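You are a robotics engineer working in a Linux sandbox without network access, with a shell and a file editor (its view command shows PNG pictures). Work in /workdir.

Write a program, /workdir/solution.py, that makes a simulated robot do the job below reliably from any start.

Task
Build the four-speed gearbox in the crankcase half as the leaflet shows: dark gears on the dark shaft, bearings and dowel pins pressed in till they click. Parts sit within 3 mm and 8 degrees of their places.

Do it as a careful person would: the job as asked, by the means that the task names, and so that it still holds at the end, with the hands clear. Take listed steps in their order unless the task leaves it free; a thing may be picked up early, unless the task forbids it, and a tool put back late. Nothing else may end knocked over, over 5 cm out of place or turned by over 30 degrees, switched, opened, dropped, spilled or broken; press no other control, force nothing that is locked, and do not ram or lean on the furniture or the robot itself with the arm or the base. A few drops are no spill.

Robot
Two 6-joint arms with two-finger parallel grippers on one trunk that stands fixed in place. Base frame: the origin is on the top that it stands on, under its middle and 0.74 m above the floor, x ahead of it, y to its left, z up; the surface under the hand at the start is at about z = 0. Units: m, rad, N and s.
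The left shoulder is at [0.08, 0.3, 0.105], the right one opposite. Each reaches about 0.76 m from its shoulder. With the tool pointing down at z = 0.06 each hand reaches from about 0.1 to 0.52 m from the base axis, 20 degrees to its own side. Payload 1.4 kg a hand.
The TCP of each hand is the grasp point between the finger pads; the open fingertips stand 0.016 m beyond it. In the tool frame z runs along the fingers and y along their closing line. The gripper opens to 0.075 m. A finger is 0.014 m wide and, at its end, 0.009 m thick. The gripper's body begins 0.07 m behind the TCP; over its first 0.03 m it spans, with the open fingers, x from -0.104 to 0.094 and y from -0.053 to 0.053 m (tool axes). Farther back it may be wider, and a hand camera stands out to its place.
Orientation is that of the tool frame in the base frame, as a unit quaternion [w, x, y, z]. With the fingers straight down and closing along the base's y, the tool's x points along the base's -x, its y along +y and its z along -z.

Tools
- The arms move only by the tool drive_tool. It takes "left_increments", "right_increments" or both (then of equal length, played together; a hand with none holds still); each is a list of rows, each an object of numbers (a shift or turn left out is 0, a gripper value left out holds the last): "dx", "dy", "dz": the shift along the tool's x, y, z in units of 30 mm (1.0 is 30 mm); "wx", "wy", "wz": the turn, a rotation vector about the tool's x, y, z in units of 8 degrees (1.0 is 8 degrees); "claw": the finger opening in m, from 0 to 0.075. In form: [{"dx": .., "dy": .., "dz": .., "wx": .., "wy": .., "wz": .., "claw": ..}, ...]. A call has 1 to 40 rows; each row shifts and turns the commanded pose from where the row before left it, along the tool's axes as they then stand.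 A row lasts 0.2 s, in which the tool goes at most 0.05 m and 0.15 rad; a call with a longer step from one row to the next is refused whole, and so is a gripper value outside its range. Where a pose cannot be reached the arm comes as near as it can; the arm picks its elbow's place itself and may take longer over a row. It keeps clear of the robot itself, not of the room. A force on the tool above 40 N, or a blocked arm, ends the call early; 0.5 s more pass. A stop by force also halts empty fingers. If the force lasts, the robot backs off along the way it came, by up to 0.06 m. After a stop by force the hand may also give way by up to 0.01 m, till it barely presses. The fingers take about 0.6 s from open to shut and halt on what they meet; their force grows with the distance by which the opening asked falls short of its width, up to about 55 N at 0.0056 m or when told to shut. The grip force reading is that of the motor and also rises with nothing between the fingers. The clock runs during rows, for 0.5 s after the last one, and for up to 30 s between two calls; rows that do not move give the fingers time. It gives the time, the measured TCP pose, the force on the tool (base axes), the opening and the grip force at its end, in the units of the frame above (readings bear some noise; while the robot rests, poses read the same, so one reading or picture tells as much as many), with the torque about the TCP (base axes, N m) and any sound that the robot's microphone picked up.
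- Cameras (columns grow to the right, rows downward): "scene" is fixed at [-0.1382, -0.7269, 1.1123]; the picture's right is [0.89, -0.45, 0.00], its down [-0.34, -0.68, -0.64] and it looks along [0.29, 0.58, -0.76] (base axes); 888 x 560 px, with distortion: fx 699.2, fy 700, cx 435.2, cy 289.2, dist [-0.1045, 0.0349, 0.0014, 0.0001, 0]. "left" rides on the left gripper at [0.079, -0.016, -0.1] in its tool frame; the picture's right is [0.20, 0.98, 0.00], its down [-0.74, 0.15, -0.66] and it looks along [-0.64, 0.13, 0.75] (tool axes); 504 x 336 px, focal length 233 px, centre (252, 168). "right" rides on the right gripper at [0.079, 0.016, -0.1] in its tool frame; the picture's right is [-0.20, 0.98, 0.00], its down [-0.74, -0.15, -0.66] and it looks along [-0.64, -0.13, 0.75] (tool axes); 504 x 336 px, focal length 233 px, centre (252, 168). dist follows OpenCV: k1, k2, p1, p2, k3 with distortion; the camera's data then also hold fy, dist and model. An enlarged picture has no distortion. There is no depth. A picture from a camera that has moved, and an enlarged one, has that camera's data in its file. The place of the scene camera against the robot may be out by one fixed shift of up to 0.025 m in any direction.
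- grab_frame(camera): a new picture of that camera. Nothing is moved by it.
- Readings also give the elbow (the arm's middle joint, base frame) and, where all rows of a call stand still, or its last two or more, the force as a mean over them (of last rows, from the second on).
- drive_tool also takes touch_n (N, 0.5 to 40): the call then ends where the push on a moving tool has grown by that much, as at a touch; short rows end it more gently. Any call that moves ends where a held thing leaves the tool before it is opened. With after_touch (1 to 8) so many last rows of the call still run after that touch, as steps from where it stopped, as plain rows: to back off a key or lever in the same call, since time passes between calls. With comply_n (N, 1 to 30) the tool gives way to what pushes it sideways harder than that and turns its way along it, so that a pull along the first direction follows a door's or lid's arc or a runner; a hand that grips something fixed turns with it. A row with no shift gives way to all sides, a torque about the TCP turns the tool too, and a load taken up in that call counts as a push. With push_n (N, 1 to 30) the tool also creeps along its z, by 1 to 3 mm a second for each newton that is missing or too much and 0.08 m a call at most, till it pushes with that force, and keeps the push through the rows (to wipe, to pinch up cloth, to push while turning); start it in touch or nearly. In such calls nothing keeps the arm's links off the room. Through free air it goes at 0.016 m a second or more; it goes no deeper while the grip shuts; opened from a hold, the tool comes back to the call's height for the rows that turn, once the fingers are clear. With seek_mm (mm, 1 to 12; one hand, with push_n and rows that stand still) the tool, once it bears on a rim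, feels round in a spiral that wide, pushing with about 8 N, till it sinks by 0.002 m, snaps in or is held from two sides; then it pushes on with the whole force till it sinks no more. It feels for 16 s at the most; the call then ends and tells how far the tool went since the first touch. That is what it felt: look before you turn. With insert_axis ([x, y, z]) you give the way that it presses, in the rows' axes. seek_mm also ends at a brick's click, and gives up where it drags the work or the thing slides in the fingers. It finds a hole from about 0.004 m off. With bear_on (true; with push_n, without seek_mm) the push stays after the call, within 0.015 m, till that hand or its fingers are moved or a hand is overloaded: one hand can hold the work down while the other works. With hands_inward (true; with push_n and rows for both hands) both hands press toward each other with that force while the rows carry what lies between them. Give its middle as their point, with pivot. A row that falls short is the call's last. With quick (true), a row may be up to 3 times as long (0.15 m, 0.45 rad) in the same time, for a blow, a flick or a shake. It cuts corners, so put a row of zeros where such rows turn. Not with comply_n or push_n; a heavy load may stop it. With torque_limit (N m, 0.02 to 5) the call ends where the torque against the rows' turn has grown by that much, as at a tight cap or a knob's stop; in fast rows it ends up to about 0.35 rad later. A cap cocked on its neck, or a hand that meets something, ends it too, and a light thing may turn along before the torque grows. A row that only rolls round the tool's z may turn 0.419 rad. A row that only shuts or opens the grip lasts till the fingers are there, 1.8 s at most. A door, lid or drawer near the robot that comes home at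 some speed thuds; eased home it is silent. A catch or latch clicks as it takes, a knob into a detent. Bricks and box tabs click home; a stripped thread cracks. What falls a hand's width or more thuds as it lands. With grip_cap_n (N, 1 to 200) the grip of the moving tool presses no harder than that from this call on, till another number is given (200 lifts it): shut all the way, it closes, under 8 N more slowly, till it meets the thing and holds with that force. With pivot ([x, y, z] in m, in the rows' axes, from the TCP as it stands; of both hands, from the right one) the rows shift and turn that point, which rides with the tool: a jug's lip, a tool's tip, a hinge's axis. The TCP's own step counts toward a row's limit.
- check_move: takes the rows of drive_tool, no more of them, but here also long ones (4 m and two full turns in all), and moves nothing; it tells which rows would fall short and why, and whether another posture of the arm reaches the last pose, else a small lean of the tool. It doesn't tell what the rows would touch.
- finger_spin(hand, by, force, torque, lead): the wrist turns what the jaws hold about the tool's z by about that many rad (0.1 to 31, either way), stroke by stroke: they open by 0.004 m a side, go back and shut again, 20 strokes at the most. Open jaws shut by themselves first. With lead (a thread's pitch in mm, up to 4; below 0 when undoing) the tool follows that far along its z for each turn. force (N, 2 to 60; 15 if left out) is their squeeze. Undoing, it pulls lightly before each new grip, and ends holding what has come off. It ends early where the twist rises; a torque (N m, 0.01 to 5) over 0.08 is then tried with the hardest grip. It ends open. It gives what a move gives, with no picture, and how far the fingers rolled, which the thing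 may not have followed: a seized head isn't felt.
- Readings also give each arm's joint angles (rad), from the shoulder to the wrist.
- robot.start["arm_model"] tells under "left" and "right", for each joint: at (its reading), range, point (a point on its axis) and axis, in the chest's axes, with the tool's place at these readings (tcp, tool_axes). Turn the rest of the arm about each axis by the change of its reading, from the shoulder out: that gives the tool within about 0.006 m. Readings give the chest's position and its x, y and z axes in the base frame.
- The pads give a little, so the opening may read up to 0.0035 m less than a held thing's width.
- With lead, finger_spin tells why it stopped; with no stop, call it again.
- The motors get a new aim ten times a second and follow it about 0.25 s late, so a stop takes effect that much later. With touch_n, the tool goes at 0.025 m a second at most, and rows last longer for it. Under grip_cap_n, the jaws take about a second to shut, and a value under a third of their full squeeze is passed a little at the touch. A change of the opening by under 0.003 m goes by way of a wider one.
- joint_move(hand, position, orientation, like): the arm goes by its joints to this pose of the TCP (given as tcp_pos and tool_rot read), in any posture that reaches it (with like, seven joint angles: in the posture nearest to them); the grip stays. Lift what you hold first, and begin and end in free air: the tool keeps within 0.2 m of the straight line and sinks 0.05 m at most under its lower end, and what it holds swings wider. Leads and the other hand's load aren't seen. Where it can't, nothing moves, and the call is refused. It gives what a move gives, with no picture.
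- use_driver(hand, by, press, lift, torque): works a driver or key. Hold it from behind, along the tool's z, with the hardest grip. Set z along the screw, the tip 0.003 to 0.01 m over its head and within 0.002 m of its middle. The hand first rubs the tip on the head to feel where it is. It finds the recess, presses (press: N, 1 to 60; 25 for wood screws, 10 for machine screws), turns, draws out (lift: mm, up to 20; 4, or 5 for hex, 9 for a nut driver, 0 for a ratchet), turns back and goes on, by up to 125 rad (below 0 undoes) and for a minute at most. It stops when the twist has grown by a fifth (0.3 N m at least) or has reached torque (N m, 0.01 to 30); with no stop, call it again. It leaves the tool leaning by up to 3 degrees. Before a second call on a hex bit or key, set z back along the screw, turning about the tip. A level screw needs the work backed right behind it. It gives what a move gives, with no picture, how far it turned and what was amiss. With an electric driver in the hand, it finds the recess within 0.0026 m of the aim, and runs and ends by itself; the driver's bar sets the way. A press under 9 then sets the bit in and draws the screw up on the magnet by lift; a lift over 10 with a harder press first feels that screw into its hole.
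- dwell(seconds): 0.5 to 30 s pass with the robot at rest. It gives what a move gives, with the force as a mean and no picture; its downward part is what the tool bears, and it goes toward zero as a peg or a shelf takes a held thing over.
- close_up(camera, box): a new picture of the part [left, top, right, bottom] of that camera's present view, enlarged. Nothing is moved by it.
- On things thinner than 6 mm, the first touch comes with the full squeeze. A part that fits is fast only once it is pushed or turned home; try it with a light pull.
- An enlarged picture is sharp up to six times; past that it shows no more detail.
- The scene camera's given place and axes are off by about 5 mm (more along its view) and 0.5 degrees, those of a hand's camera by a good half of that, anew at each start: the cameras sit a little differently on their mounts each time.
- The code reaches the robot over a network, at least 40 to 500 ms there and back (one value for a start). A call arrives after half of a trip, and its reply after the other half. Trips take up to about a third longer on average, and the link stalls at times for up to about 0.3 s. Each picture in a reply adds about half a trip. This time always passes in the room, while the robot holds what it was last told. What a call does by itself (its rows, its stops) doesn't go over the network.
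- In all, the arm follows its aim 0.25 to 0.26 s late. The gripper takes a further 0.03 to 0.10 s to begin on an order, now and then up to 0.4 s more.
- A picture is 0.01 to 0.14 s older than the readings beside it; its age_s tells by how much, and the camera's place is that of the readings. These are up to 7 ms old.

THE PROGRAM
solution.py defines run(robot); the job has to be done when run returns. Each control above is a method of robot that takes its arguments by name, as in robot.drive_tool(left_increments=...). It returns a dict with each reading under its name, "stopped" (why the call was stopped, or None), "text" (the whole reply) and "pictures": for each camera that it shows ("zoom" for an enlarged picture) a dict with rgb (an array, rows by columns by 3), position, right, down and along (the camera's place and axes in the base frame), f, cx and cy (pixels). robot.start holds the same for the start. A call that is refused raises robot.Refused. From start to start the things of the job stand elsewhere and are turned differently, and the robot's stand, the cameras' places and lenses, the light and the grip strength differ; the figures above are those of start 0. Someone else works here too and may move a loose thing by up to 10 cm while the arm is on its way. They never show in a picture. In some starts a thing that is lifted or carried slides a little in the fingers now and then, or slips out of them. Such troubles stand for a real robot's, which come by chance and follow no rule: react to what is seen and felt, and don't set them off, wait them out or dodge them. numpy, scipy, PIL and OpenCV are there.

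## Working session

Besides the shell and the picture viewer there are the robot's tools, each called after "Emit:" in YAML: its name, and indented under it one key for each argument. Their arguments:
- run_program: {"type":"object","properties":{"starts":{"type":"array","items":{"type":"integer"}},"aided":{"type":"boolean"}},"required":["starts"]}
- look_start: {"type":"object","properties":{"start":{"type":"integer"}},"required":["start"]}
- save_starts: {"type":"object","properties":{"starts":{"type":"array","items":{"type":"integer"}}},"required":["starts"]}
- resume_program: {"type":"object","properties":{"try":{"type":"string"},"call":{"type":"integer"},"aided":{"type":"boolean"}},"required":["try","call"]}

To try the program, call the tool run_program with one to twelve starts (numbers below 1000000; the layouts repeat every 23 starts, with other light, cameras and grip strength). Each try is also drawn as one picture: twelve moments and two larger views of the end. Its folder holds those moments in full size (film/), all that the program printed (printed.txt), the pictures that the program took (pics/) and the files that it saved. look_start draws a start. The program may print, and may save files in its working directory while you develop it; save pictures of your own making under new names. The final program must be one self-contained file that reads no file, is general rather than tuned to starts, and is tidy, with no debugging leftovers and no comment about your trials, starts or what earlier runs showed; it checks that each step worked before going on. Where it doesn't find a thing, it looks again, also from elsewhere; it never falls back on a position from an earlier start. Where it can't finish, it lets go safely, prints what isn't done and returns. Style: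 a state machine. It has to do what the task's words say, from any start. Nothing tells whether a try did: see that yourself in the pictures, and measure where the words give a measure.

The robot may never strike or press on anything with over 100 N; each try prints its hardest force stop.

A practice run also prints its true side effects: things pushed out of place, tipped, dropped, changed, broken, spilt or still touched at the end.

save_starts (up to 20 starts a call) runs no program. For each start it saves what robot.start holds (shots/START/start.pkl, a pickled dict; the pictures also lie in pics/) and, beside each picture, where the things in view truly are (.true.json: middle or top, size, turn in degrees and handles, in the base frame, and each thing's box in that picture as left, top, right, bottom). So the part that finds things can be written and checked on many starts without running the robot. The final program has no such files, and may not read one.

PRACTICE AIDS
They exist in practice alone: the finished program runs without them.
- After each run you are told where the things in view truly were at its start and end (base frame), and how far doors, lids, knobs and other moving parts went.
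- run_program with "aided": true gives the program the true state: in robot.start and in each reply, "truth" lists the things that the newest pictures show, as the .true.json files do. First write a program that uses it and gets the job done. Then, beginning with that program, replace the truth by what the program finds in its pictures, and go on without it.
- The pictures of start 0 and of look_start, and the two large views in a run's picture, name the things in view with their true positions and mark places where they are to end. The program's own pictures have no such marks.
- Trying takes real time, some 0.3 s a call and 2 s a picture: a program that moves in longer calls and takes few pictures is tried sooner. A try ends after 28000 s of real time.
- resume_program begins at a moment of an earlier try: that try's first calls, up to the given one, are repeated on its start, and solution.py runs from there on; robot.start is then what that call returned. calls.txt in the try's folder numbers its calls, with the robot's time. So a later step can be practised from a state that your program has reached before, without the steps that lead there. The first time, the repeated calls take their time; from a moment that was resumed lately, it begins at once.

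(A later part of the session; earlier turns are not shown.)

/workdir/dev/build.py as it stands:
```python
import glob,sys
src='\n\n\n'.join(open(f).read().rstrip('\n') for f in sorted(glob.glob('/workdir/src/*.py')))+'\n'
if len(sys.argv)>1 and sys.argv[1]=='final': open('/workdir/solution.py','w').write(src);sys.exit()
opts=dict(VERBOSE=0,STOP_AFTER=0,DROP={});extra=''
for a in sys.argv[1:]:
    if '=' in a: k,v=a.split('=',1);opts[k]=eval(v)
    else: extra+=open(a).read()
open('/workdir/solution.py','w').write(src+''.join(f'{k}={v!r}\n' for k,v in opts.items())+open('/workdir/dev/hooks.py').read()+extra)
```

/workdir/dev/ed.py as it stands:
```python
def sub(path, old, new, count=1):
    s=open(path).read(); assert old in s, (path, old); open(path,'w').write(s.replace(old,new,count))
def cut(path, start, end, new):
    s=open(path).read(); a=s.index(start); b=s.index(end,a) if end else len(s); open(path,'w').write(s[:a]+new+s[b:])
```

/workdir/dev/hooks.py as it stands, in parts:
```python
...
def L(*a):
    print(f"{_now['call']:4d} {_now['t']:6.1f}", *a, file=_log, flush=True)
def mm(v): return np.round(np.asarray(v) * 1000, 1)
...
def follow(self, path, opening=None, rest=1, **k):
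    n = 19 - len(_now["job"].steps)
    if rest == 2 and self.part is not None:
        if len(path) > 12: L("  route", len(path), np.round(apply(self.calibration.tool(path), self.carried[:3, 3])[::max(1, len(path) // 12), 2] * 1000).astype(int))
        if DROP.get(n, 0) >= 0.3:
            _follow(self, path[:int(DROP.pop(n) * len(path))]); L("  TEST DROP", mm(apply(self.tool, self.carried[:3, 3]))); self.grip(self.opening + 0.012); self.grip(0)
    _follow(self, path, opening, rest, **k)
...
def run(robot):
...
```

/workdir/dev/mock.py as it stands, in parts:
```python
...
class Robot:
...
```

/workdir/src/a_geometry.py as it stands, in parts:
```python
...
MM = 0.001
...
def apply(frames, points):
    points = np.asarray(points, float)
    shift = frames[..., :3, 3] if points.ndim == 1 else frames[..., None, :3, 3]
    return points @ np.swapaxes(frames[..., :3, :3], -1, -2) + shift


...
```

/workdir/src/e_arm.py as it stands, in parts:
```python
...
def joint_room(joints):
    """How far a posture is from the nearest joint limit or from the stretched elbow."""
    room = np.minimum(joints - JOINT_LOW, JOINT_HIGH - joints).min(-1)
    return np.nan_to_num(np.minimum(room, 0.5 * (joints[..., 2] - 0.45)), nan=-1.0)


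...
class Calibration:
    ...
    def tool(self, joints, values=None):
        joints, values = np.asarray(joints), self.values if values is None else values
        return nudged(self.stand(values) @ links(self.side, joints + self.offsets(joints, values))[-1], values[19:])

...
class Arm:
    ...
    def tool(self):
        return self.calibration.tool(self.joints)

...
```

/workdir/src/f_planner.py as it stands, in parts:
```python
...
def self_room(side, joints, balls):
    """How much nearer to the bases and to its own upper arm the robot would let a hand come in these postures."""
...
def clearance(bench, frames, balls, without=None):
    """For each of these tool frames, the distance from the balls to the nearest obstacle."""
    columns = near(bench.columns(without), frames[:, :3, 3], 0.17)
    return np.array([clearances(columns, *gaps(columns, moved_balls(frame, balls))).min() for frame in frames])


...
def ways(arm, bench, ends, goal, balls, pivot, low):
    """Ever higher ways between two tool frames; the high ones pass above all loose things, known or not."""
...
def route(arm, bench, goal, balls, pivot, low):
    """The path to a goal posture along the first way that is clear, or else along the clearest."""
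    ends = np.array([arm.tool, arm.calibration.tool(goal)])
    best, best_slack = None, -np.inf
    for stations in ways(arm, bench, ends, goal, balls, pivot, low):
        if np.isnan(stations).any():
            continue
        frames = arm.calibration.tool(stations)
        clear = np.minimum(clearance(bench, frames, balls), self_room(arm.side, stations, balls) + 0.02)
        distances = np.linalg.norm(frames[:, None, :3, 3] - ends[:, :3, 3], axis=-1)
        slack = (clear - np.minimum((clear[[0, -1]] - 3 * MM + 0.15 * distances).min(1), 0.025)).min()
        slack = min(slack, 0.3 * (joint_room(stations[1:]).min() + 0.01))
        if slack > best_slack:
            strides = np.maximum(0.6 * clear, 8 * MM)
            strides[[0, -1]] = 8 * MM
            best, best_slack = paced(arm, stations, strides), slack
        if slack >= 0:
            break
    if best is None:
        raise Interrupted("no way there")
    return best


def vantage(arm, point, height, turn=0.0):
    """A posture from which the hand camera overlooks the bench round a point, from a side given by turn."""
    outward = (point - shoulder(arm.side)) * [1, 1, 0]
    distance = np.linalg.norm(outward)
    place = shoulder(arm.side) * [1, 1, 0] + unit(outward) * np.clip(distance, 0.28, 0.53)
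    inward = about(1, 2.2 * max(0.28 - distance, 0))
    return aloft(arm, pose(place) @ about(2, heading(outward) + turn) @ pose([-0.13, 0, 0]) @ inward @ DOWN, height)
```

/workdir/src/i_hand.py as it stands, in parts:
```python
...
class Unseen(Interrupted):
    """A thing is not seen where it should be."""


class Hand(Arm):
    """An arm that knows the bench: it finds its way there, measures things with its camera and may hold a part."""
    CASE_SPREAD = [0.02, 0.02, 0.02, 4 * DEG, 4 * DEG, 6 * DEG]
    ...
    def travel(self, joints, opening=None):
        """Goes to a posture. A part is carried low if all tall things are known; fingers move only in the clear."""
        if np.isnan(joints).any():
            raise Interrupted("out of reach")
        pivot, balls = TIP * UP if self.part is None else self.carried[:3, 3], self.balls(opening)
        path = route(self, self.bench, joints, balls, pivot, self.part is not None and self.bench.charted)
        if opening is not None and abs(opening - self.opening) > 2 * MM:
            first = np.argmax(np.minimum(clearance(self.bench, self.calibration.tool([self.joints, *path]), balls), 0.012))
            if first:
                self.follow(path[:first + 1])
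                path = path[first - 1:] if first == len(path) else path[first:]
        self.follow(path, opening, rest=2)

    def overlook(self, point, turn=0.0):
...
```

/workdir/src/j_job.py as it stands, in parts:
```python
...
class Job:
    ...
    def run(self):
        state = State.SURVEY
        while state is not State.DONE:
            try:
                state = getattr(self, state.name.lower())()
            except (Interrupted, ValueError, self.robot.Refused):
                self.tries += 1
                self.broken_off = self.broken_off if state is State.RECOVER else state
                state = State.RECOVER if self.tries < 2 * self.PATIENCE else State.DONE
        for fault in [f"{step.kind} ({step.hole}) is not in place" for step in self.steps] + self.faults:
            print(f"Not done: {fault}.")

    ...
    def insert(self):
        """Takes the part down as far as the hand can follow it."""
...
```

```bash
cd /workdir; cut -c1-220 runs/025_start77/log.txt | head -60; sed -n 690,712p runs/025_start77/calls.txt; cat dev/hooks.py | head -80
```

```text
   2 1440.9 CHOOSE ('dowel pin', 'far pin')
   2 1440.9   plan right relay [244.   -7.4   0. ] True cost 23.2 tilt 47.0 spin -0.0 from [ 279.2 -355.1] 
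   2 1440.9 APPROACH 
   5 1449.3   fit dowel pin q0.68 n108 d [-5.7  0.3  3.2] [ 0.1  1.5 11.2] at [ 273.5 -354.8    3.2] z [1.5 0.1]
   6 1449.3    
   6 1449.3 GRASP 
   7 1450.7   centre True 0 [-0.6  0.2] h -0.5
   9 1451.9   fit dowel pin q0.73 n106 d [-0.4  0.4  0.6] [ -0.1   0.4 -11.7] at [ 278.5 -354.3    0.6] z [0.4 0.1]
  16 1458.9   centre False 7 [-0.1  0.3] h 1.4
  19 1461.7   fit dowel pin q0.76 n70 d [-3.6  0.3  0.7] [ 0.5  1.4 -5. ] at [ 275.9 -353.7   16.4] z [ 2.6 -0.9]
  19 1461.7   hold [14.7 -0.1 26.1] [-41.3   0.4] w 8.1 
  19 1461.7 SET_DOWN 
  19 1461.7   route 27 [23 41 61 80 80 80 80 74 48 29 29 29 29 22]
  21 1465.2   EXC Interrupted('something holds the hand back') ['set_down:2308', 'travel:1906', 'follow:2747', 'follow:965', 'check_free:976']
  21 1465.2 RECOVER 
  24 1468.8 SET_DOWN 
  24 1468.8   route 25 [105  91  91  91  82  50  39  29  29  29  29  29  22]
  26 1474.9   fit dowel pin q0.76 n70 d [-0.1 -2.3  0.6] [ 0.4 -0.5  4.2] at [245.3 -10.2  19.2] z [0.7 0.2]
  28 1477.9   contact line miss [0.9 1.1 3.5] F [ 0.4 -0.6  2.9]
  31 1481.6 CHOOSE ('dowel pin', 'far pin')
  31 1481.6   plan right  cost 8.3 tilt -5.0 spin 36.0 from [244.9  -6.3] 
  31 1481.6 APPROACH 
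  34 1488.0   fit dowel pin q0.78 n120 d [ 0.1  1.1 -1.5] [ 1.4 -0.1  5.3] at [245.   -5.2  -1.5] z [1.4 0.1]
  35 1488.0    
  35 1488.0 GRASP 
  36 1489.5   centre True 0 [-0.4 -0.4] h -1.5
  38 1490.7   fit dowel pin q0.56 n120 d [ 0.1 -0.1  0.2] [  0.1  -0.1 -21.5] at [245.4  -5.1   0.2] z [ 0.1 -0.1]
  39 1491.8   centre True 1 [-0. -0.] h 0.4
  42 1494.4   fit dowel pin q0.72 n45 d [ 0.6  0.5 -1.6] [1.6 0.1 0.4] at [246.3  -4.9  19.9] z [ 1.5 -0.2]
  42 1494.4   hold [-2.7 -0.1 30.6] [5.3 0.1] w 8.3 
  42 1494.4 CARRY 
  42 1494.4   route 31 [ 28  29  29  29  29  29  29  48  52  80 120 135 135 137 101  73]
  44 1502.0   fit Case q0.77 n256 d [ 0.2 -1.3 -0.9] [-0.3  0.1 -0. ] at [ 351.9 -314.7   -0.9] z [0.1 0.3]
  45 1502.0   fit dowel pin q0.69 n45 d [ 0.4  0.4 -1.3] [ 1.  -0.5  2. ] at [ 403.5 -378.    74.7] z [ 0.4 -1.2]
  46 1504.0   hold [-2.8 -0.1 30.9] [5.3 0.1] w 8.3 short 0.0 spin 35.7
  46 1504.0 ALIGN 
  46 1504.0   centre True 0 [-0.5  1.4] h -1.2
  47 1504.0   fit Case q0.77 n192 d [-0.7 -0.8  0.1] [-0.2  1.  -0. ] at [ 351.  -314.2    0.1] z [1.  0.2]
  49 1506.2   centre True 2 [-0.1  0.3] h 0.1
  49 1506.2 ENTER 
  50 1508.2   lower [-0.5  0.8 -2.9] aim -7.0 F [-2.   0.9  2.8]
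  50 1508.2   height 7.1
  50 1508.2 INSERT 
  51 1509.5     . drive r 4  p [ 411.2 -365.1   71.1] F [ 0.1 -0.6  5.6] w 8.3 57.2  {'heard': 'snap'}
  51 1509.5   bear 10 [ 0.1 -0.6  5.6] [ 402.  -378.7   71.1] True
  52 1510.3   height 0.1
  52 1510.3 RELEASE 
  55 1514.3 CHECK 
  56 1514.3   fit Case q0.79 n223 d [-1.   1.9  1. ] [0.1 0.1 0.1] at [ 350.7 -311.5    1. ] z [ 0.1 -0.1]
  57 1514.3   fit dowel pin q0.56 n101 d [-0.1  0.3 -0.3] [2.1 0.6 0.2] at [ 401.4 -381.1   40.7] z [2.2 0.3]
  57 1514.3    
  57 1514.3 CHOOSE 
  57 1514.3 INSPECT 
  59 1519.0   fit Case q0.71 n248 d [ 0.4 -0.3 -0. ] [ 0.1  0.  -0.1] at [ 352.2 -313.8   -0. ] z [ 0.  -0.1]
  60 1519.0   fit kick shaft q0.33 n265 d [-1.6  3.4 -8.2] [-5.1  4.8  2. ] at [ 349.9 -357.    17.8] z [-6.4  1.9]
  61 1519.0   fit bronze bush q0.34 n88 d [-3.1  3.1 -7.3] [-2.8 -2.1  0.8] at [ 348.8 -269.8   97.7] z [-2.3 -2.6]
  62 1519.0   fit bronze bush q0.61 n81 d [-0.4 -2.8 -9.4] [-2.4 -2.7  4.5] at [ 351.3 -316.2   95.6] z [ 0.8 -3.5]
  63 1519.0   fit shift drum q0.71 n139 d [-0.4 -0.1  0.3] [-0.2  1.  23. ] at [ 399.5 -285.4   26.3] z [0.8 0.3]
  63 1519.0   fit shift drum q0.71 n139 d [-0.   0.   0.1] [-0.2 -0.   6.1] at [ 399.9 -285.3   26.1] z [0.7 0.2]
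  63 1519.0   fit shift drum q0.72 n138 d [-0.   0.   0.1] [ 2.3  0.5 10.9] at [ 399.9 -285.3   26.1] z [0.7 0.2]
690 1514.6 s close_up
691 1519.0 s drive_tool
692 1519.1 s close_up
693 1519.3 s close_up
694 1519.7 s close_up
695 1519.9 s close_up
696 1520.1 s close_up
697 1523.8 s drive_tool
698 1523.9 s close_up
699 1524.1 s close_up
700 1524.6 s close_up
701 1524.8 s close_up
702 1527.4 s drive_tool
703 1527.4 s close_up
704 1527.7 s close_up
705 1528.2 s close_up
706 1528.3 s close_up
707 1530.3 s drive_tool
708 1530.3 s close_up
709 1550.9 s drive_tool
710 1551.0 s close_up
711 1567.7 s close_up
712 1575.3 s drive_tool


# ======== development hooks
import os, time, pickle, traceback, json
np.set_printoptions(precision=1, suppress=True, linewidth=200)
_log = open("log.txt", "w")
_now = {"t": 0.0, "pic": 0, "truth": None, "depth": 0, "job": None, "call": 0, "seen": {}}
os.makedirs("ov", exist_ok=True)
def L(*a):
    print(f"{_now['call']:4d} {_now['t']:6.1f}", *a, file=_log, flush=True)
def mm(v): return np.round(np.asarray(v) * 1000, 1)
def dg(v): return np.round(np.degrees(v), 1)
TRUE={'shaft bearing':'bearing','dark main shaft':'main shaft','bright counter shaft':'counter shaft','kick starter shaft':'kick shaft','white-ringed bright gear':'white bright gear',
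'red-ringed bright gear':'red bright gear','red-ringed dark gear':'red dark gear','yellow-ringed bright gear':'yellow bright gear','yellow-ringed dark gear':'yellow dark gear',
'blue-ringed bright gear':'blue bright gear','blue-ringed dark gear':'blue dark gear'}
class Spy:
    def __init__(s, r):
        s.r = r; s.start = r.start; s.Refused = r.Refused; s.cmd = {h: s.P(r.start, h) for h in ("left", "right")}; s.rec = []
    def P(s, rep, h):
        w, x, y, z = rep[h + "_tool_rot"]; return pose(rep[h + "_tcp_pos"], Rotation.from_quat([x, y, z, w]).as_matrix())
    def __getattr__(s, name):
        def call(**k):
            try: rep = getattr(s.r, name)(**k)
            except s.r.Refused as e:
                L("REFUSED", name, e); raise
            _now["call"] += 1
            if "time_s" in rep: _now["t"] = rep["time_s"]
            if rep.get("truth"):
                _now["truth"] = rep["truth"]
                for n_ in {TRUE.get(t["name"], t["name"]) for t in rep["truth"]}: _now["seen"][n_] = [t for t in rep["truth"] if TRUE.get(t["name"], t["name"]) == n_]
            _now["text"] = rep.get("text")
            if name == "joint_move": x = k["orientation"]; s.cmd[k["hand"]] = pose(k["position"], Rotation.from_quat(x[1:] + x[:1]).as_matrix())
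            if name not in ("grab_frame", "close_up", "check_move", "joint_move"):
                h = "left" if "left_increments" in k or k.get("hand") == "left" else "right"
                for r_ in k.get(h + "_increments", []): s.cmd[h] = nudged(s.cmd[h], (np.array([r_.get(a, 0) for a in ("dx", "dy", "dz", "wx", "wy", "wz")]) * np.repeat([.03, 8 * DEG], 3)).round(4))
                s.rec.append((_now["call"], h, s.cmd[h], s.P(rep, h), rep[h + "_wrist_force"], rep[h + "_wrist_torque"], rep["stopped"]))
                opts = {a: b for a, b in k.items() if "increments" not in a}
                extra = {a: b for a, b in rep.items() if not a.startswith(("left", "right", "chest")) and a not in ("text", "pictures", "time_s", "truth", "stopped", "stops so far")}
                if VERBOSE or rep["stopped"] or opts or extra:
                    L("    .", name[:5], h[0], len(k.get(h + "_increments", [])), opts or "", "p", mm(rep[h + "_tcp_pos"]), "F", np.array(rep[h + "_wrist_force"]), "w", mm(rep[h + "_gripper_width"]), rep[h + "_grasp_force"], rep["stopped"] or "", extra or "")
                if opts or rep["stopped"]: L("    TEXT", [l for l in rep["text"].split("\n") if not l.startswith(("left", "right", "chest", "time_s", "truth"))])
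            return rep
        return call
def _name(shape):
    return next((n for n, k in KINDS.items() if k.shape is shape), type(shape).__name__)
def overlay(view, shape, frame, label):
    im = np.clip(view.rgb[..., ::-1], 0, 255).astype(np.uint8).copy()
    for u in view.project(apply(frame, visible_edges(view, shape, frame)[0])):
        if abs(u).max() < 5000: cv2.circle(im, (int(u[0] * 8), int(u[1] * 8)), 6, (255, 0, 255), -1, cv2.LINE_AA, 3)
    cv2.putText(im, label, (3, 28), 0, .45, (0, 255, 255), 1)
    cv2.imwrite(f"ov/{_now['call']:04d}_{_now['pic'] % 10}.jpg", im); _now["pic"] += 1
def _wrapfit(fn, which):
    def w(view, shape, frame, *a, **k):
        _now["depth"] += 1
        try: fit = fn(view, shape, frame, *a, **k)
        finally: _now["depth"] -= 1
        if _now["depth"] == 0:
            v = view[0] if isinstance(view, list) else view
            t = twist_between(frame, fit.frame)
            L("  fit", _name(shape), f"q{fit.quality:.2f} n{fit.count}", "d", mm((fit.frame - frame)[:3, 3]), dg(t[3:]), "at", mm(fit.frame[:3, 3]), "z", dg(fit.frame[:2, 2]))
            overlay(v, shape, fit.frame, f"{_name(shape)} {fit.quality:.2f}")
        return fit
    return w
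locate = _wrapfit(locate, 0); refine = _wrapfit(refine, 1)
def _quiet(fn):
    def w(*a, **k):
        _now["depth"] += 1
        try: return fn(*a, **k)
        finally: _now["depth"] -= 1
    return w
_detect = _quiet(detect); Lookout.find_case = _quiet(Lookout.find_case); Lookout.find_card = _quiet(Lookout.find_card)
def detect(look, view, region, bench, names, known, lost, hunted):
    c = _now["call"]; t = time.time(); r = _detect(look, view, region, bench, names, known, lost, hunted)
    L("  detect", c, len(names), f"{time.time() - t:.0f}s", "; ".join(f"{q.name}{'' if q.standing else ' LYING'}{' PROPPED' * q.propped} {mm(q.place[:2]).round()} {q.evidence:.0f}" for q in r))
    P = lambda parts: [(q.name, q.frame, q.evidence, q.brightness, q.propped) for q in parts]
    pickle.dump((view.pose, region[0, 0], region[-1, -1], names, lost, P(bench.loose), P(bench.built), _now["truth"], _now["job"].hand and _now["job"].hand.tool), open(f"ov/{c:04d}_detect.pkl", "wb"))
    return r
_examine = examine
def examine(view, part):
    top = _now["depth"] == 0; r = _quiet(_examine)(view, part)
```

```bash
cd /workdir; cat dev/mock.py | head -120; cat dev/st.py; grep -h "holds the hand back" runs/02[34]_start*/log.txt | cut -c1-200 | head -40
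```

```text
"""Offline logic test: perfect arm, perfect vision."""
import os,sys,glob,json,pickle
i=int(sys.argv[1]);os.makedirs(f'/tmp/mock{i}',exist_ok=True);os.chdir(f'/tmp/mock{i}')
for _f in sorted(glob.glob('/workdir/src/*.py')): exec(compile(open(_f).read(),_f,'exec'))
start=pickle.load(open(f'/workdir/shots/{i}/start.pkl','rb'));cases=pickle.load(open('/workdir/dev/cases.pkl','rb'))
def _fit(v,shape,frame,*a,**k): return Fit(frame.copy(),.9,400,np.diag([1e8]*3+[1e5]*3))
locate=refine=_fit
def slide(v,s,f,*a,**k): return [(1,f)]
VERBOSE=0;STOP_AFTER=0;DROP={}
exec(compile(open('/workdir/dev/hooks.py').read(),'hooks','exec'))
def overlay(*a): pass
things={}
for f in glob.glob(f'/workdir/shots/{i}/pics/*.true.json'):
    for t in json.load(open(f))['things']: things[t['name'],tuple(t['centre'])]=t
for f in glob.glob(f'/workdir/runs/005_start{i}/known.json'):
    for t in json.load(open(f)): things[t['name'],tuple(t['centre'])]=t
P=[Part(TRUE.get(t['name'],t['name']),pose([*t['centre'][:2],t['foot_top_z'][0]]),100,10 if 'main' in t['name'] else 50) for t in things.values() if TRUE.get(t['name'],t['name']) in KINDS]
rng=np.random.default_rng(i);C=pose([*cases[i][:2,3],0]) if i<12 else pose([.36,-.398 if i==18 else -.298 if 12<i<17 else .102,0])
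for t in things.values():
    if t['tilt']>45 and t['name'] in KINDS:
        p=next(p for p in P if p.name==t['name']);f=about(2,np.radians(t['yaw']+float(sys.argv[2]) if len(sys.argv)>2 else t['yaw']))@p.kind.lying
        p.frame=pose((t['centre']-apply(f,p.shape.middle))*[1,1,0])@f
for n in KINDS:
    while sum(p.name==n for p in P)<sum(s.kind==n for s in leaflet_steps()):
        x=np.array([rng.uniform(.12,C[0,3]+.13),C[1,3]+rng.uniform(-.4,.4)])
        if min(np.linalg.norm(p.place[:2]-x) for p in P)>.06 and abs(x-C[:2,3]).max()>.14 and np.hypot(x[0]-.06,abs(x[1])-.3)>.13 and abs(x-[C[0,3]+.08,C[1,3]-.28]).max()>.13: P.append(Part(n,pose([*x,0]),100))
if os.environ.get('PUT'):
    n,x,y=os.environ['PUT'].split(',');next(p for p in P if p.name==n).frame=pose([float(x),float(y),0])
def fc(s): s.bench.case=C;return True
def fk(s): s.bench.card=C@pose([.162 if i==2 else .185,.05*(i==2),0]);return True
Lookout.find_case=fc;Lookout.find_card=fk;detect=lambda l,v,g,b,names,k,lost,h:[p for p in P if p.name in names];rivals=lambda *a:[]
DB=np.array([5,19,15,14,11,10])*1e-3
class Robot:
    class Refused(Exception): pass
    def __init__(s):
        s.start=start;s.t=0;s.T={};s.w={h:.075 for h in('left','right')};s.mount={};s.q={}
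        for h in s.w:
            w,x,y,z=start[h+'_tool_rot'];s.T[h]=pose(start[h+'_tcp_pos'],Rotation.from_quat([x,y,z,w]).as_matrix());s.mount[h]=inverse(s.T[h])@View(start['pictures'][h]).pose
            s.q[h]=solve(1 if h=='left' else -1,s.T[h])
    def real(s,h): return links(1 if h=='left' else -1,s.q[h])[-1]
    def drive_tool(s,**k):
        for h in s.w:
            rows=k.get(h+'_increments',[]);assert len(rows)<=40
            for r in rows:
                t=np.array([r.get(a,0) for a in("dx","dy","dz","wx","wy","wz")])*np.repeat([.03,8*DEG],3)
                assert np.linalg.norm(t[:3])<=.05 and np.linalg.norm(t[3:])<=.15
                s.T[h]=nudged(s.T[h],t);s.t+=.2;q=solve(1 if h=='left' else -1,s.T[h])
                if joint_room(q)<-.03: L('  MOCK limit',q)
                s.q[h]=np.clip(s.q[h],q-DB,q+DB)
                if 'claw' in r:
                    j=_now['job'];s.w[h]=max(r['claw'],j.plan.part.kind.width if len(rows)==1 and j.plan else 0)
                    s.z=1
        s.t+=.5;rep=dict(**({'heard':'snap'} if len(rows)==4 or len(k.get('left_increments',[]))==4 else {}),time_s=s.t,stopped=None,text='',pictures={})
        for h in s.w:
            T=s.real(h);x,y,z,w=Rotation.from_matrix(T[:3,:3]).as_quat()
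            rep.update({h+'_tcp_pos':T[:3,3],h+'_tool_rot':[w,x,y,z],h+'_gripper_width':s.w[h],h+'_wrist_force':[0,0,0],h+'_wrist_torque':[0,0,0],h+'_grasp_force':0,h+'_joint angles':np.insert(s.q[h],2,0)})
        return rep
    def check_move(s,**k): return dict(text='every row')
    def joint_move(s,hand,position,orientation,like): s.T[hand]=s.real(hand);return s.drive_tool(left_increments=[{}])
    def grab_frame(s,camera,box=None):
        p=dict(start['pictures'][camera]);s.t+=.4
        if camera!='scene':
            T=s.real(camera)@s.mount[camera];p.update(position=T[:3,3],right=T[:3,0],down=T[:3,1],along=T[:3,2])
        return dict(pictures={camera:p,'zoom':p},stopped=None)
    close_up=grab_frame
run(Robot())
from common import *
def load_state(run,n,start=None):
    st=int(run.split('start')[1])%23 if start is None else start
    class R: start=pickle.load(open(f'/workdir/shots/{st if st<12 else 0}/start.pkl','rb'))
    job=Job(R());d=pickle.load(open(f'/workdir/runs/{run}/state{n:02d}.pkl','rb'))
    for a,s in zip(job.hands,d['arms']):
        c=a.calibration;c.values,c.covariance,c.learnt_at,a.mount=s['values'],s['covariance'],s['learnt_at'],s['mount']
    b=job.bench;b.case,b.card,b.holder=d['case'],d['card'],d['holder'];b.loose=[Part(*p) for p in d['loose']];b.built=[Part(*p) for p in d['built']]
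    job.steps=job.steps[n:];job.lookout.whole.pose=d['scene'];return job

def pic_of(run,call):
    calls=[l.split() for l in open(f'/workdir/runs/{run}/calls.txt') if l.strip()]
    shots=[int(c[0]) for c in calls if c[-1] in('close_up','grab_frame')]
    files=sorted((f[:-4] for f in glob.glob(f'/workdir/runs/{run}/pics/*.png') if not f.split('/')[-1].startswith('000')),key=lambda f:int(f.split('/')[-1].split('_')[0]))
    return files[shots.index(call)]
def hand_view(job,run,call,arm,opening=None):
    """the view of that call, in the bench frame by the state's calibration"""
    v=loadv(pic_of(run,call));a=next(x for x in job.hands if x.name==arm);job.hand=a
    d=pickle.load(open(f'/workdir/runs/{run}/state00.pkl','rb'))['arms'][job.hands.index(a)]
    a.joints=solve(a.side,v.pose@inverse(d['stated']));v.pose=a.tool@a.mount
    if opening is not None: a.opening=opening;v.blockers=[(Fingers(opening),a.tool)]
    return v
def arm_at(run,call):
    return [r[1] for r in pickle.load(open(f'/workdir/runs/{run}/rec.pkl','rb')) if r[0]<=call][-1]
def state_after(run,call):
    ns=[(int(f[-6:-4]),pickle.load(open(f,'rb'))['call']) for f in sorted(glob.glob(f'/workdir/runs/{run}/state*.pkl'))]
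    return next((n for n,c in ns if c>=call),ns[-1][0])
 638 1458.4   EXC Interrupted('something holds the hand back') ['grasp:2279', 'centre:2712', 'centre:1007', 'nudge:2721', 'nudge:989', 'follow:2739', 'follow:965', 'check_free:976']
 677 1623.0   EXC Interrupted('something holds the hand back') ['grasp:2279', 'centre:2712', 'centre:1007', 'nudge:2721', 'nudge:989', 'follow:2739', 'follow:965', 'check_free:976']
 734 1858.9   EXC Interrupted('something holds the hand back') ['grasp:2279', 'centre:2712', 'centre:1007', 'nudge:2721', 'nudge:989', 'follow:2739', 'follow:965', 'check_free:976']
```

```bash
cd /workdir; cp -r src src_025; cat > /tmp/e1.py <<'EOF'
import sys; sys.path.insert(0,'/workdir/dev')
from ed import sub
sub('/workdir/src/f_planner.py','''        clear = np.minimum(clearance(bench, frames, balls), self_room(arm.side, stations, balls) + 0.02)
''','''        spare = self_room(arm.side, stations, balls)
        clear = np.minimum(clearance(bench, frames, balls), spare + 0.02)
''')
sub('/workdir/src/f_planner.py','''        slack = min(slack, 0.3 * (joint_room(stations[1:]).min() + 0.01))
''','''        slack = min(slack, 0.3 * (joint_room(stations[1:]).min() + 0.01),
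                    0.2 * (spare - min(spare[[0, -1]].min() - 2 * MM, 0.011)).min())
''')
sub('/workdir/src/i_hand.py','''        """Goes to a posture. A part is carried low if all tall things are known; fingers move only in the clear."""
''','''        """Goes to a posture. A part is carried low if all tall things are known; fingers move only in the clear.
        Close to the robot itself, where rows may fall short, it goes in stages."""
''')
sub('/workdir/src/i_hand.py','''        self.follow(path, opening, rest=2)
''','''        *stages, last = np.split(path, np.nonzero(self_room(self.side, path, balls)[:-2] < 8 * MM)[0][2::4] + 1)
        for stage in stages:
            self.follow(stage, opening)
            opening = None
        self.follow(last, opening, rest=2)
''')
EOF
python3 /tmp/e1.py; cd dev; cat > r77b.py <<'EOF'
exec(open('r77.py').read().split("for stations in ways")[0])
for stations in ways(h,b,ends,goal,balls,pivot,True):
    if np.isnan(stations).any(): print('nan');continue
    frames=h.calibration.tool(stations);cl=clearance(b,frames,balls);sr=self_room(h.side,stations,balls)
    clear=np.minimum(cl,sr+0.02)
    distances=np.linalg.norm(frames[:,None,:3,3]-ends[:,:3,3],axis=-1)
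    slack=(clear-np.minimum((clear[[0,-1]]-3*MM+0.15*distances).min(1),0.025)).min()
    print('slack',mm(slack),'jr',joint_room(stations[1:]).min().round(2),'self',mm(sr.min()),'top',mm(apply(frames,pivot)[:,2].max()))
p=route(h,b,goal,balls,pivot,True)
print(mm(apply(h.calibration.tool(p),pivot)).round().astype(int).tolist());print(mm(self_room(h.side,p,balls)).round());print(mm(clearance(b,h.calibration.tool(p),balls)).round())
EOF
python3 r77b.py; sed -n 80,200p hooks.py | grep -n "route" 
```

```text
joints [-0.29 -0.77  2.76  0.36  1.39 -0.2 ] tool [ 271.1 -355.    45.7]
23.21742569404544 [('dowel pin', array([ 279.2, -355.1,    0. ]))] 18
goal [ 1.03 -0.12  2.4   0.04  1.57 -0.  ] 0.3797597426613372
slack 3.0 jr 0.35 self 5.1 top 79.8
slack 3.0 jr 0.35 self 12.9 top 149.5
slack 3.0 jr 0.35 self 13.6 top 149.6
slack 3.0 jr 0.39 self 13.6 top 137.3
slack 3.0 jr 0.39 self 13.6 top 135.4
slack 3.0 jr 0.41 self 13.6 top 166.6
slack 3.0 jr 0.41 self 13.6 top 164.9
slack 3.0 jr 0.44 self 13.6 top 201.0
slack 3.0 jr 0.44 self 13.6 top 199.3
[[282, -356, 23], [286, -356, 32], [290, -357, 42], [289, -357, 52], [288, -357, 62], [285, -356, 77], [286, -343, 85], [293, -332, 108], [298, -322, 132], [304, -306, 149], [312, -282, 150], [318, -259, 150], [321, -234, 147], [322, -222, 122], [322, -210, 98], [322, -194, 91], [320, -173, 80], [318, -159, 55], [314, -143, 35], [310, -126, 29], [304, -108, 29], [297, -90, 29], [288, -73, 29], [279, -56, 29], [269, -40, 29], [258, -24, 29], [246, -10, 29], [244, -7, 22]]
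[14. 15. 17. 15. 15. 16. 18. 34. 52. 68. 75. 82. 88. 79. 74. 76. 82. 84. 86. 83. 83. 83. 84. 86. 89. 92. 96. 95.]
[ 5.  8.  8.  8. 16. 30. 37. 41. 40. 45. 40. 38. 44. 40. 38. 36. 44. 43. 36. 30. 30. 30. 30. 30. 30. 30. 30. 23.]
36:        if len(path) > 12: L("  route", len(path), np.round(apply(self.calibration.tool(path), self.carried[:3, 3])[::max(1, len(path) // 12), 2] * 1000).astype(int))
```

```bash
cd /workdir; sed -n 108,122p dev/hooks.py | cut -c1-200; python3 - <<'EOF'
s=open('/workdir/dev/mock.py').read()
s=s.replace("run(Robot())","""_r0=route
_src=open('/workdir/src_025/f_planner.py').read();_a=_src.index('def route(');_b=_src.index('def vantage(')
exec(_src[_a:_b].replace('def route(','def route_old('))
def route(arm,bench,goal,balls,pivot,low):
    p=_r0(arm,bench,goal,balls,pivot,low);sr=self_room(arm.side,p,balls)
    if sr.min()<0.013 or low:
        o=route_old(arm,bench,goal,balls,pivot,low)
        n=len(np.nonzero(sr[:-2]<8*MM)[0][2::4])
        if n or len(o)!=len(p): L('  CHANGED rows',len(o),len(p),'self',mm(self_room(arm.side,o,balls).min()),mm(sr.min()),'clear',mm(clearance(bench,arm.calibration.tool(o),balls).min()),mm(clearance(bench,arm.calibration.tool(p),balls).min()),'stages',n,'top',mm(apply(arm.calibration.tool(o),pivot)[:,2].max()),mm(apply(arm.calibration.tool(p),pivot)[:,2].max()))
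    return p
run(Robot())""")
open('/workdir/dev/mock2.py','w').write(s)
EOF
export OMP_NUM_THREADS=1 OPENBLAS_NUM_THREADS=1; (time python3 dev/mock2.py 8 > /tmp/m8.txt 2>&1) 2>/tmp/t8 & (time python3 dev/mock2.py 10 > /tmp/m10.txt 2>&1) 2>/tmp/t10; wait; cat /tmp/t8 /tmp/t10; for i in 8 10; do tail -3 /tmp/m$i.txt; grep -h "CHANGED\|EXC\|MOCK" /tmp/mock$i/log.txt | cut -c1-200; tail -2 /tmp/mock$i/log.txt; done
```

```text
    _line(self, goal, *a, **k)
    if not k.get("free", True): L("  contact line miss", mm(apply(self.tool, TIP * UP) - apply(goal, TIP * UP)), "F", self.force)
Arm.line = line
_follow = Arm.follow
def follow(self, path, opening=None, rest=1, **k):
    n = 19 - len(_now["job"].steps)
    if rest == 2 and self.part is not None:
        if len(path) > 12: L("  route", len(path), np.round(apply(self.calibration.tool(path), self.carried[:3, 3])[::max(1, len(path) // 12), 2] * 1000).astype(int))
        if DROP.get(n, 0) >= 0.3:
            _follow(self, path[:int(DROP.pop(n) * len(path))]); L("  TEST DROP", mm(apply(self.tool, self.carried[:3, 3]))); self.grip(self.opening + 0.012); self.grip(0)
    _follow(self, path, opening, rest, **k)
Arm.follow = follow
def truth_near(name, place):
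    T = [t for t in _now["truth"] or [] if TRUE.get(t["name"], t["name"]) == name]
    if T:

real	0m29.047s
user	0m28.255s
sys	0m0.736s

real	0m36.768s
user	0m35.594s
sys	0m0.824s
left 0 t 687.5000000000103 real 29
 554  687.5 calib left [-0.6 -0.6 -2.6  0.4 -0.8  0.2] [ 4.3 19.3 15.1 13.9 10.6  9.9] [0. 0. 0. 0. 0. 0. 0. 0. 0. 0. 0. 0. 0.] [0. 0. 0.] [0. 0. 0.]
 554  687.5 calib right [ 0.1  7.6  0.1 -0.   0.  -0. ] [ 5.  21.8 14.9 14.  11.1 10. ] [-0. -0. -0.  0. -0. -0.  0. -0.  0.  0.  0.  0.  0.] [ 0. -0. -0.] [-0. -0. -0.]
left 0 t 748.900000000019 real 36
 599  748.9 calib left [0.3 4.5 1.7 1.5 0.1 0.2] [ 4.8 15.1 16.  13.4 11.   9.9] [ 0.  0. -0. -0.  0.  0.  0.  0. -0.  0.  0. -0. -0.] [ 0. -0.  0.] [-0.  0. -0.]
 599  748.9 calib right [-0.   3.9  0.  -0.  -0.  -0.1] [ 5.  17.8 14.9 13.9 11.  10. ] [ 0.  0. -0.  0.  0.  0. -0.  0. -0.  0.  0.  0. -0.] [-0. -0.  0.] [0. 0. 0.]
```

```bash
cd /workdir; export OMP_NUM_THREADS=1 OPENBLAS_NUM_THREADS=1; ls shots; echo 0 1 2 3 4 5 6 7 9 11 | tr ' ' '\n' | xargs -P2 -I{} sh -c 'python3 dev/mock2.py {} > /tmp/m{}.txt 2>&1'; for i in 0 1 2 3 4 5 6 7 9 11; do echo "== $i $(tail -1 /tmp/m$i.txt)"; grep -h "CHANGED\|EXC\|MOCK" /tmp/mock$i/log.txt | cut -c1-200; done
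```

```text
0
1
10
11
12
13
14
15
16
17
18
19
2
20
21
22
3
4
5
6
7
8
9
== 0 left 0 t 715.2000000000127 real 41
== 1 left 0 t 718.4000000000127 real 31
== 2 left 0 t 712.1000000000141 real 35
== 3 left 0 t 695.5000000000113 real 29
== 4 left 0 t 712.900000000013 real 36
== 5 left 0 t 753.7000000000205 real 47
== 6 left 0 t 661.1000000000062 real 29
== 7 left 0 t 665.5000000000068 real 32
== 9 left 0 t 732.1000000000167 real 52
== 11 left 0 t 693.0000000000109 real 29
```

```bash
cd /workdir; cat src/h_search.py
```

```text
# ---------------------------------------------------------------- finding parts

GRID = 4 * MM
LEAST_EVIDENCE = {name: 12 if name == "dowel pin" else 35 for name in KINDS}
STANDING_SPREAD = [3 * MM, 3 * MM, 4 * MM, 0.6 * DEG, 0.6 * DEG, 1]
LYING_SPREAD = [4 * MM, 6 * MM, 8 * MM, 8 * DEG, 1 * DEG, 1]
FREE_SPREAD = [8 * MM, 8 * MM, 8 * MM, 15 * DEG, 15 * DEG, 1]


def tint_marks(view, kind, frame):
    """The points of a part at which the view should show a tint, in the part's frame, and that tint."""
    eye = apply(inverse(frame), view.eye)
    if not stands(frame) and (kind.tall or unit(eye)[2] < 0.3):
        return np.outer([0.2, 0.4, 0.6, 0.8], kind.shape.height * UP), TINTS[kind.flank]
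    hidden = kind.shape.hides(kind.marks, eye, -0.3 * MM)
    return kind.marks if kind.tall or hidden.all() else kind.marks[~hidden], TINTS[kind.tint]


def tint_scores(view, kind, stance, places):
    """For parts in a stance at these places: is the kind's tint at its marks, and not beside its outline?"""
    shape, axis, feet = kind.shape, stance[:3, 2], places + stance[:3, 3]
    aside = unit(np.cross(feet - view.eye, axis))[:, None]
    away = np.cross(axis, aside)
    drums = shape.drums[:3] if kind.tall else shape.drums[-1:]
    beside = [(side * (radius + 5 * MM), 0, height) for radius, low, high in drums
              for height in np.arange(high - 2 * MM, low, -25 * MM) for side in (-1, 1)]
    if stands(stance):
        beside += [(0, drums[0][0] + 6 * MM, shape.height), (0, -shape.radius - 6 * MM, 0)]
    else:
        beside += [(0, 0, shape.height + 9 * MM), (0, 0, -9 * MM)]
    beside = np.array(beside)
    outside = feet[:, None] + beside[:, :1] * aside + beside[:, 1:2] * away + beside[:, 2:] * axis
    marks, tint = tint_marks(view, kind, pose(places.mean(0)) @ stance)
    return view.tinted(places[:, None] + apply(stance, marks), tint).mean(1) * (1 - view.tinted(outside, tint).mean(1))


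def outline_evidence(part, fit):
    """The length of outline that a fit explains. For a fallen part it counts only if edges of all directions agree."""
    length = max(fit.quality - 0.45, 0) * fit.count * part.shape.spacing / MM
    return length if part.tidy else length * np.interp(fit.weakest, [0.2, 0.5], [0, 0.8 if part.propped else 0.9])


def weigh(view, part, fit):
    """The evidence that a fit gives for a part: outline explained, as far as the tint agrees."""
    whole = len(part.shape.edges(apply(inverse(fit.frame), view.eye))[0])
    marks, tint = tint_marks(view, part.kind, fit.frame)
    marks = apply(fit.frame, marks)
    marks = marks[view.sees(marks)]
    if fit.count < 0.55 * whole or not len(marks):
        return 0.0
    return outline_evidence(part, fit) * np.interp(view.tinted(marks[None], tint).mean(), [0.15, 0.25, 0.6], [0, 0.6, 1])


def convincing(part):
    return part.evidence > 2.5 * LEAST_EVIDENCE[part.name]


def slewed(part, angles):
    """The part's frame, turned on the bench about its middle."""
    return list(pose(part.place) @ about(2, np.array(angles)) @ pose(-part.place) @ part.frame)


def examine(view, part):
    """The part as the view shows it near where it is supposed to rest."""
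    shape, frame = part.shape, part.frame
    if part.propped:
        fit = locate(view, shape, frame, FREE_SPREAD, 8 * MM, starts=variants(view, shape, frame, 8 * DEG, 0.04))
    elif part.standing:
        fit = locate(view, shape, frame, STANDING_SPREAD, 8 * MM, 2, level=True)
    else:
        fit = locate(view, shape, frame, LYING_SPREAD, 12 * MM, 3, True, slewed(part, np.arange(-8, 9, 2) * DEG))
    origin = fit.frame[:3, 3] if part.propped else view.on_plane(view.project(fit.frame[:3, 3]), frame[2, 3])
    brightness = np.median(sample(view.rgb, view.project(apply(fit.frame, part.kind.marks))[None]))
    return replace(part, frame=part.resting(pose(origin, fit.frame[:3, :3])), evidence=weigh(view, part, fit),
                   brightness=float(brightness))


def grounded(view, part):
    """The part as it would rest on the bare bench, in the same line of sight."""
    rest = Part(part.name, np.eye(4)).resting(part.frame)
    middle = apply(rest, part.shape.middle)
    seen = view.on_plane(view.project(apply(part.frame, part.shape.middle)), middle[2])
    return Part(part.name, pose(seen - middle) @ rest)


def rivals(view, part, names):
    """What else a part might be: one on the bare bench, one that lies the other way round, or a ring or gear of much
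    the same size."""
    others = [grounded(view, part)] if part.propped else []
    if part.kind.tall and not part.standing:
        ends_swapped = pose(part.shape.middle) @ about(0, np.pi) @ pose(-part.shape.middle)
        others.append(replace(part, frame=part.frame @ ends_swapped if part.propped else slewed(part, [np.pi])[0]))
    return others + [replace(part, name=name) for name in names if name != part.name and part.standing
                     and not (part.kind.tall or KINDS[name].tall) and abs(KINDS[name].shape.radius - part.shape.radius) < 5 * MM]


def in_view(view, parts, count):
    """The likeliest of these parts that are not hidden."""
    return [part for part in distinct(parts, 0.3) if view.sees(apply(part.frame, [0.8 * part.shape.height * UP]))[0]][:count]


def tint_suspects(view, region, name, stances):
    """Where in a region (a grid of places on the bench) the tints suggest a part in one of these stances."""
    kind, shown = KINDS[name], view.contains(view.project(region + 0.02 * UP), -10)
    if not shown.any():
        return []
    scores = np.zeros((len(stances), *shown.shape), np.float32)
    for layer, stance in zip(scores, stances):
        layer[shown] = np.concatenate([tint_scores(view, kind, stance, places)
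                                       for places in np.array_split(region[shown], min(4, shown.sum()))])
        layer[:] = 0.5 * layer + 0.5 * cv2.blur(layer, (3, 3))
    best = scores.max(0)
    peaks = np.argwhere((best >= cv2.dilate(best, np.ones((7, 7)))) & (best > 0.2))
    return in_view(view, [Part(name, pose(region[i, j]) @ stances[scores[:, i, j].argmax()], best[i, j]) for i, j in peaks], 7)


def outline_suspects(view, name, anchors, radius):
    """Where within a radius of these frames the edges suggest a part, the likeliest first."""
    kind = KINDS[name]
    hits = [hit for anchor in anchors if view.contains(view.project(apply(anchor, kind.shape.middle)), -30)
            for hit in slide(view, kind.shape, anchor, radius, 2, level=True, whole=True)]
    hits.sort(key=lambda hit: -hit[0])
    return [Part(name, frame, score * (0.3 + tint_scores(view, kind, frame, np.zeros((1, 3)))[0])) for score, frame in hits[:150]]


def suspects(view, region, name, stances):
    anchors = [pose(place) @ stance for place in region[11::22, 11::22].reshape(-1, 3) for stance in stances]
    return distinct(tint_suspects(view, region, name, stances) + in_view(view, outline_suspects(view, name, anchors, 0.05), 3), 0.1)


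def propped_suspects(view, region, name, bench):
    """Where the edges suggest a part that has come to rest in any pose on or against something."""
    shape, places = KINDS[name].shape, region[4::8, 4::8].reshape(-1, 3)
    central = np.linalg.norm(places - places.mean(0), axis=1) < 0.135
    places = places[central & (bench.room(places) < max(shape.radius, shape.height / 2))]
    places[:, 2] = bench.support(places, 5 * MM)
    step = 9 * DEG if shape.height > 0.05 else 22 * DEG
    turns = [about(2, yaw) @ about(1, tip) @ pose(-shape.middle) for tip in np.array([4, 25, 48, 70, 90]) * DEG
             for yaw in np.arange(0, 2 * np.pi, step / np.sin(tip))]
    turns = [raised(turn, -np.min(part_balls(shape, turn) @ [0, 0, 1, -1])) for turn in turns]
    places = places[places[:, 2] < (0.06 if KINDS[name].slight else 0.13)]
    parts = outline_suspects(view, name, [pose(place) @ turn for place in places for turn in turns], 0.02)
    parts = [replace(part, propped=True) for part in parts if bench.bears(part)]
    fits = [refine(view, shape, part.frame, FREE_SPREAD, 5 * MM * view.scale(part.frame[:3, 3])) for part in parts]
    return in_view(view, [replace(part, frame=fit.frame, evidence=fit.weakest * fit.quality * np.sqrt(fit.count))
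                          for part, fit in zip(parts, fits)], 6)


def detect(look, view, region, bench, names, known, lost, hunted):
    """The parts of these kinds that a view shows in a region, the doubtful ones checked by a closer look. A find may turn
    out to be of another known kind. The lost kinds may have fallen over, and the hunted ones onto something."""
    parts = [part for name in names for part in suspects(view, region, name, [pose(HOLDER_FOOT * UP * (name in IN_HOLDER))])]
    for name in lost.intersection(names):
        parts += suspects(view, region, name, about(2, np.arange(0, 360, 12) * DEG) @ KINDS[name].lying)
        parts += suspects(view, region, name, [np.eye(4)]) if name in IN_HOLDER else []
    parts = [examine(view, part) for part in parts if part.name not in lost or bench.bears(part)]
    finds = confirmed(look, view, [replace(part, propped=part.name in lost and bench.props(part)) for part in parts], known)
    fresh = [find for find in finds if all(np.linalg.norm(find.place - part.place) > 0.015 for part in bench.loose)]
    for name in hunted.intersection(names).difference(find.name for find in fresh if convincing(find)):
        parts = [examine(view, part) for part in propped_suspects(view, region, name, bench)]
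        finds += [find for find in confirmed(look, view, parts, []) if bench.bears(find)]
    return distinct(finds)


def confirmed(look, view, parts, known):
    """Those of these parts or of their rivals that hold up, where need be in an enlarged picture."""
    finds = []
    for part in distinct([part for part in parts if part.evidence > 0.4 * LEAST_EVIDENCE[part.name]])[:12]:
        sure = convincing(part) and part.tidy
        closer = view if sure else look(box(part.frame, part.shape.radius + 0.012, part.shape.height))
        finds += [examine(closer, other) for other in (part, *rivals(view, part, known))]
    return distinct([find for find in finds if find.evidence > LEAST_EVIDENCE[find.name] * (1 if find.tidy else 1.3)])


def distinct(parts, share=1.0):
    """Of parts that claim the same place, the one with the most evidence; share scales the room that each takes."""
    parts = sorted(parts, key=lambda part: -part.evidence)
    places, radii, kept = np.array([part.place for part in parts]), np.array([part.shape.radius for part in parts]), []
    for index in range(len(parts)):
        if np.all(np.linalg.norm(places[kept] - places[index], axis=1) > share * (radii[kept] + radii[index])):
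            kept.append(index)
    return [parts[index] for index in kept]


def paired(shafts):
    """The two shafts that stand side by side in their holder, the darker one as the main shaft."""
    pairs = [(a, b) for a in shafts for b in shafts
             if a.brightness < b.brightness and abs(np.linalg.norm(a.place - b.place) - HOLDER_PITCH) < 7 * MM]
    pair = max(pairs, key=lambda pair: pair[0].evidence * pair[1].evidence, default=())
    return [Part(name, shaft.frame, shaft.evidence, shaft.brightness) for name, shaft in zip(IN_HOLDER, pair)]


def grid(low, high):
    """Places on the bench between two corners."""
    return np.stack(np.meshgrid(np.arange(low[0], high[0], GRID), np.arange(low[1], high[1], GRID), [0.0]), -1)[:, :, 0]


def box(frame, radius, height):
    return apply(frame, [(x, y, z) for x in (-radius, radius) for y in (-radius, radius) for z in (0, height)])


def beam(start, end, radius):
    return post(radius, np.linalg.norm(end - start) / MM), pose(start, swing(UP, unit(end - start)))


class Lookout:
    """The scene camera. The bench frame is its frame, levelled by the case."""
    CASE_SPREAD = [0.02, 0.02, 0.02, 1 * DEG, 1 * DEG, 0.1]
    CARD_SPREAD = [0.02, 0.02, 3 * MM, 0.6 * DEG, 1 * DEG, 2 * DEG]
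    SPAN = 0.165

    def __init__(self, robot, bench):
        self.robot, self.bench = robot, bench
        self.whole = View(robot.start["pictures"]["scene"])

    def look(self, points=None):
        view = take_picture(self.robot, "scene", self.whole, points)
        view.pose = self.whole.pose
        view.blockers = [beam(np.zeros(3), UP, 30)]
        for arm in self.bench.arms:
            frames = links(arm.side, arm.joints)
            chain = [shoulder(arm.side) * [1, 1, 0]] + [frame[:3, 3] for frame in frames]
            view.blockers += [beam(start, end, 48) for start, end in zip(chain, chain[1:])]
        return view

    def find_case(self):
        """Finds the case and levels the camera by it; tells whether it was seen."""
        view = self.look()
        anchors = [pose([x, y, 0]) @ about(2, yaw * DEG) for x in (0.28, 0.44) for y in np.arange(-0.56, 0.5, 0.16)
                   for yaw in range(-24, 25, 6)]
        anchors = [frame for frame in anchors if view.contains(view.project(frame[:3, 3]))]
        hits = sorted((hit for frame in anchors for hit in slide(view, CASE, frame, 0.09, 2, level=True, whole=True)),
                      key=lambda hit: -hit[0])
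        fits = [refine(view, CASE, frame, self.CASE_SPREAD, 2) for _, frame in hits[:10]]
        if not fits:
            return False
        frame = max(fits, key=lambda fit: (fit.quality - 0.3) * fit.count).frame
        view = self.look(box(frame @ pose(CASE.middle), 0.1, 0))
        fit = locate(view, CASE, frame, self.CASE_SPREAD, 6 * MM, 6, starts=variants(view, CASE, frame, 2 * DEG, 0.02))
        if fit.quality < 0.55 or fit.count < 300:
            return False
        self.bench.case = upright(raised(fit.frame, -fit.frame[2, 3]))
        self.whole.pose = self.bench.case @ inverse(fit.frame) @ self.whole.pose
        return True

    def find_card(self):
        """Finds the leaflet's card behind the case; tells whether it was seen."""
        view = self.look()
        starts = [pose(self.bench.case[:3, 3] + [x, y, 0]) for x in (0.15, 0.185, 0.22) for y in np.linspace(-0.06, 0.06, 5)]
        hits = sorted((hit for frame in starts for hit in slide(view, CARD, frame, 0.025, 3, level=True)),
                      key=lambda hit: -hit[0])
        fits = [refine(view, CARD, frame, self.CARD_SPREAD, reach) for _, frame in hits[:10] for reach in (4, 8)]
        fit = max(fits, key=lambda fit: fit.quality, default=Fit(starts[0]))
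        self.bench.card = upright(raised(fit.frame, -fit.frame[2, 3]))
        return fit.quality > 0.6

    def tiles(self):
        """The middles of enlarged views that cover the bench round the case."""
        middles = [np.array([x, self.bench.case[1, 3] + y, 0]) for x in (0.21, 0.51) for y in (-0.32, 0, 0.32)]
        return [middle for middle in middles if self.whole.contains(self.whole.project(box(pose(middle), 0.1, 0))).any()]
```

```bash
cd /workdir; cat > /tmp/e2.py <<'EOF'
import sys; sys.path.insert(0,'/workdir/dev')
from ed import sub
sub('/workdir/src/j_job.py','''            except (Interrupted, ValueError, self.robot.Refused):
                self.tries += 1
''','''            except (Interrupted, ValueError, self.robot.Refused) as trouble:
                print(f"{state.name} broken off, {len(self.placed)} parts placed: {trouble}")
                self.tries += 1
''')
sub('/workdir/src/i_hand.py','''    """A thing is not seen where it should be."""
''','''    """A thing is not seen where it should be."""

    def __str__(self):
        return f"{self.args[0]} is not seen"
''')
EOF
python3 /tmp/e2.py; python3 dev/build.py final; python3 -m py_compile solution.py && wc solution.py; sed -n 1,45p solution.py; grep -n "open(\|pickle\|import os\|start0\|trial\|TODO\|DEBUG\|print(" solution.py; awk 'length>130' solution.py | wc -l
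python3 - <<'EOF'
import ast,re
s=open('/workdir/solution.py').read();t=ast.parse(s)
names=[n.name for n in ast.walk(t) if isinstance(n,(ast.FunctionDef,ast.ClassDef))]
for n in t.body:
    if isinstance(n,ast.Assign):
        names+=[x.id for tg in n.targets for x in ast.walk(tg) if isinstance(x,ast.Name)]
    if isinstance(n,(ast.Import,ast.ImportFrom)): names+=[(a.asname or a.name) for a in n.names]
print([n for n in set(names) if len(re.findall(r'\b'+re.escape(n)+r'\b',s))<2 and n.upper() not in s])
EOF
OMP_NUM_THREADS=1 python3 dev/mock.py 6 | tail -1; cp -r src src_026; cp solution.py /workdir/src_026/final_026.txt
```

```text
  2637  16408 132297 solution.py
"""Builds the four-speed gearbox in the crankcase half, in the leaflet's order."""
from contextlib import contextmanager, suppress
from dataclasses import dataclass, replace
from enum import Enum, auto
from functools import cache
from itertools import product

import cv2
import numpy as np
from scipy.spatial import ConvexHull
from scipy.spatial.transform import Rotation

MM = 0.001
DEG = np.pi / 180
AHEAD, LEFT, UP = np.eye(3)


# ---------------------------------------------------------------- poses

def rotation(vector):
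    return cv2.Rodrigues(np.array(vector, float))[0]


def rotation_vector(matrix):
    return Rotation.from_matrix(matrix).as_rotvec()


def pose(position=(0, 0, 0), axes=np.eye(3)):
    result = np.eye(4)
    result[:3, :3], result[:3, 3] = axes, position
    return result


def about(axis, angles):
    """Frames turned about x, y or z (axis 0, 1 or 2), one for each angle."""
    frames = np.tile(np.eye(4), np.shape(angles) + (1, 1))
    i, j = (axis + 1) % 3, (axis + 2) % 3
    frames[..., i, i] = frames[..., j, j] = np.cos(angles)
    frames[..., j, i], frames[..., i, j] = np.sin(angles), -np.sin(angles)
    return frames


def shifted(frames, direction, ways):
    """The frames moved along a direction, by one way or by one each."""
    return frames + np.multiply.outer(ways, pose(direction) - np.eye(4))
2092:                print(f"{state.name} broken off, {len(self.placed)} parts placed: {trouble}")
2097:            print(f"Not done: {fault}.")
1
['__str__', '__post_init__']
left 0 t 661.1000000000062 real 26
```

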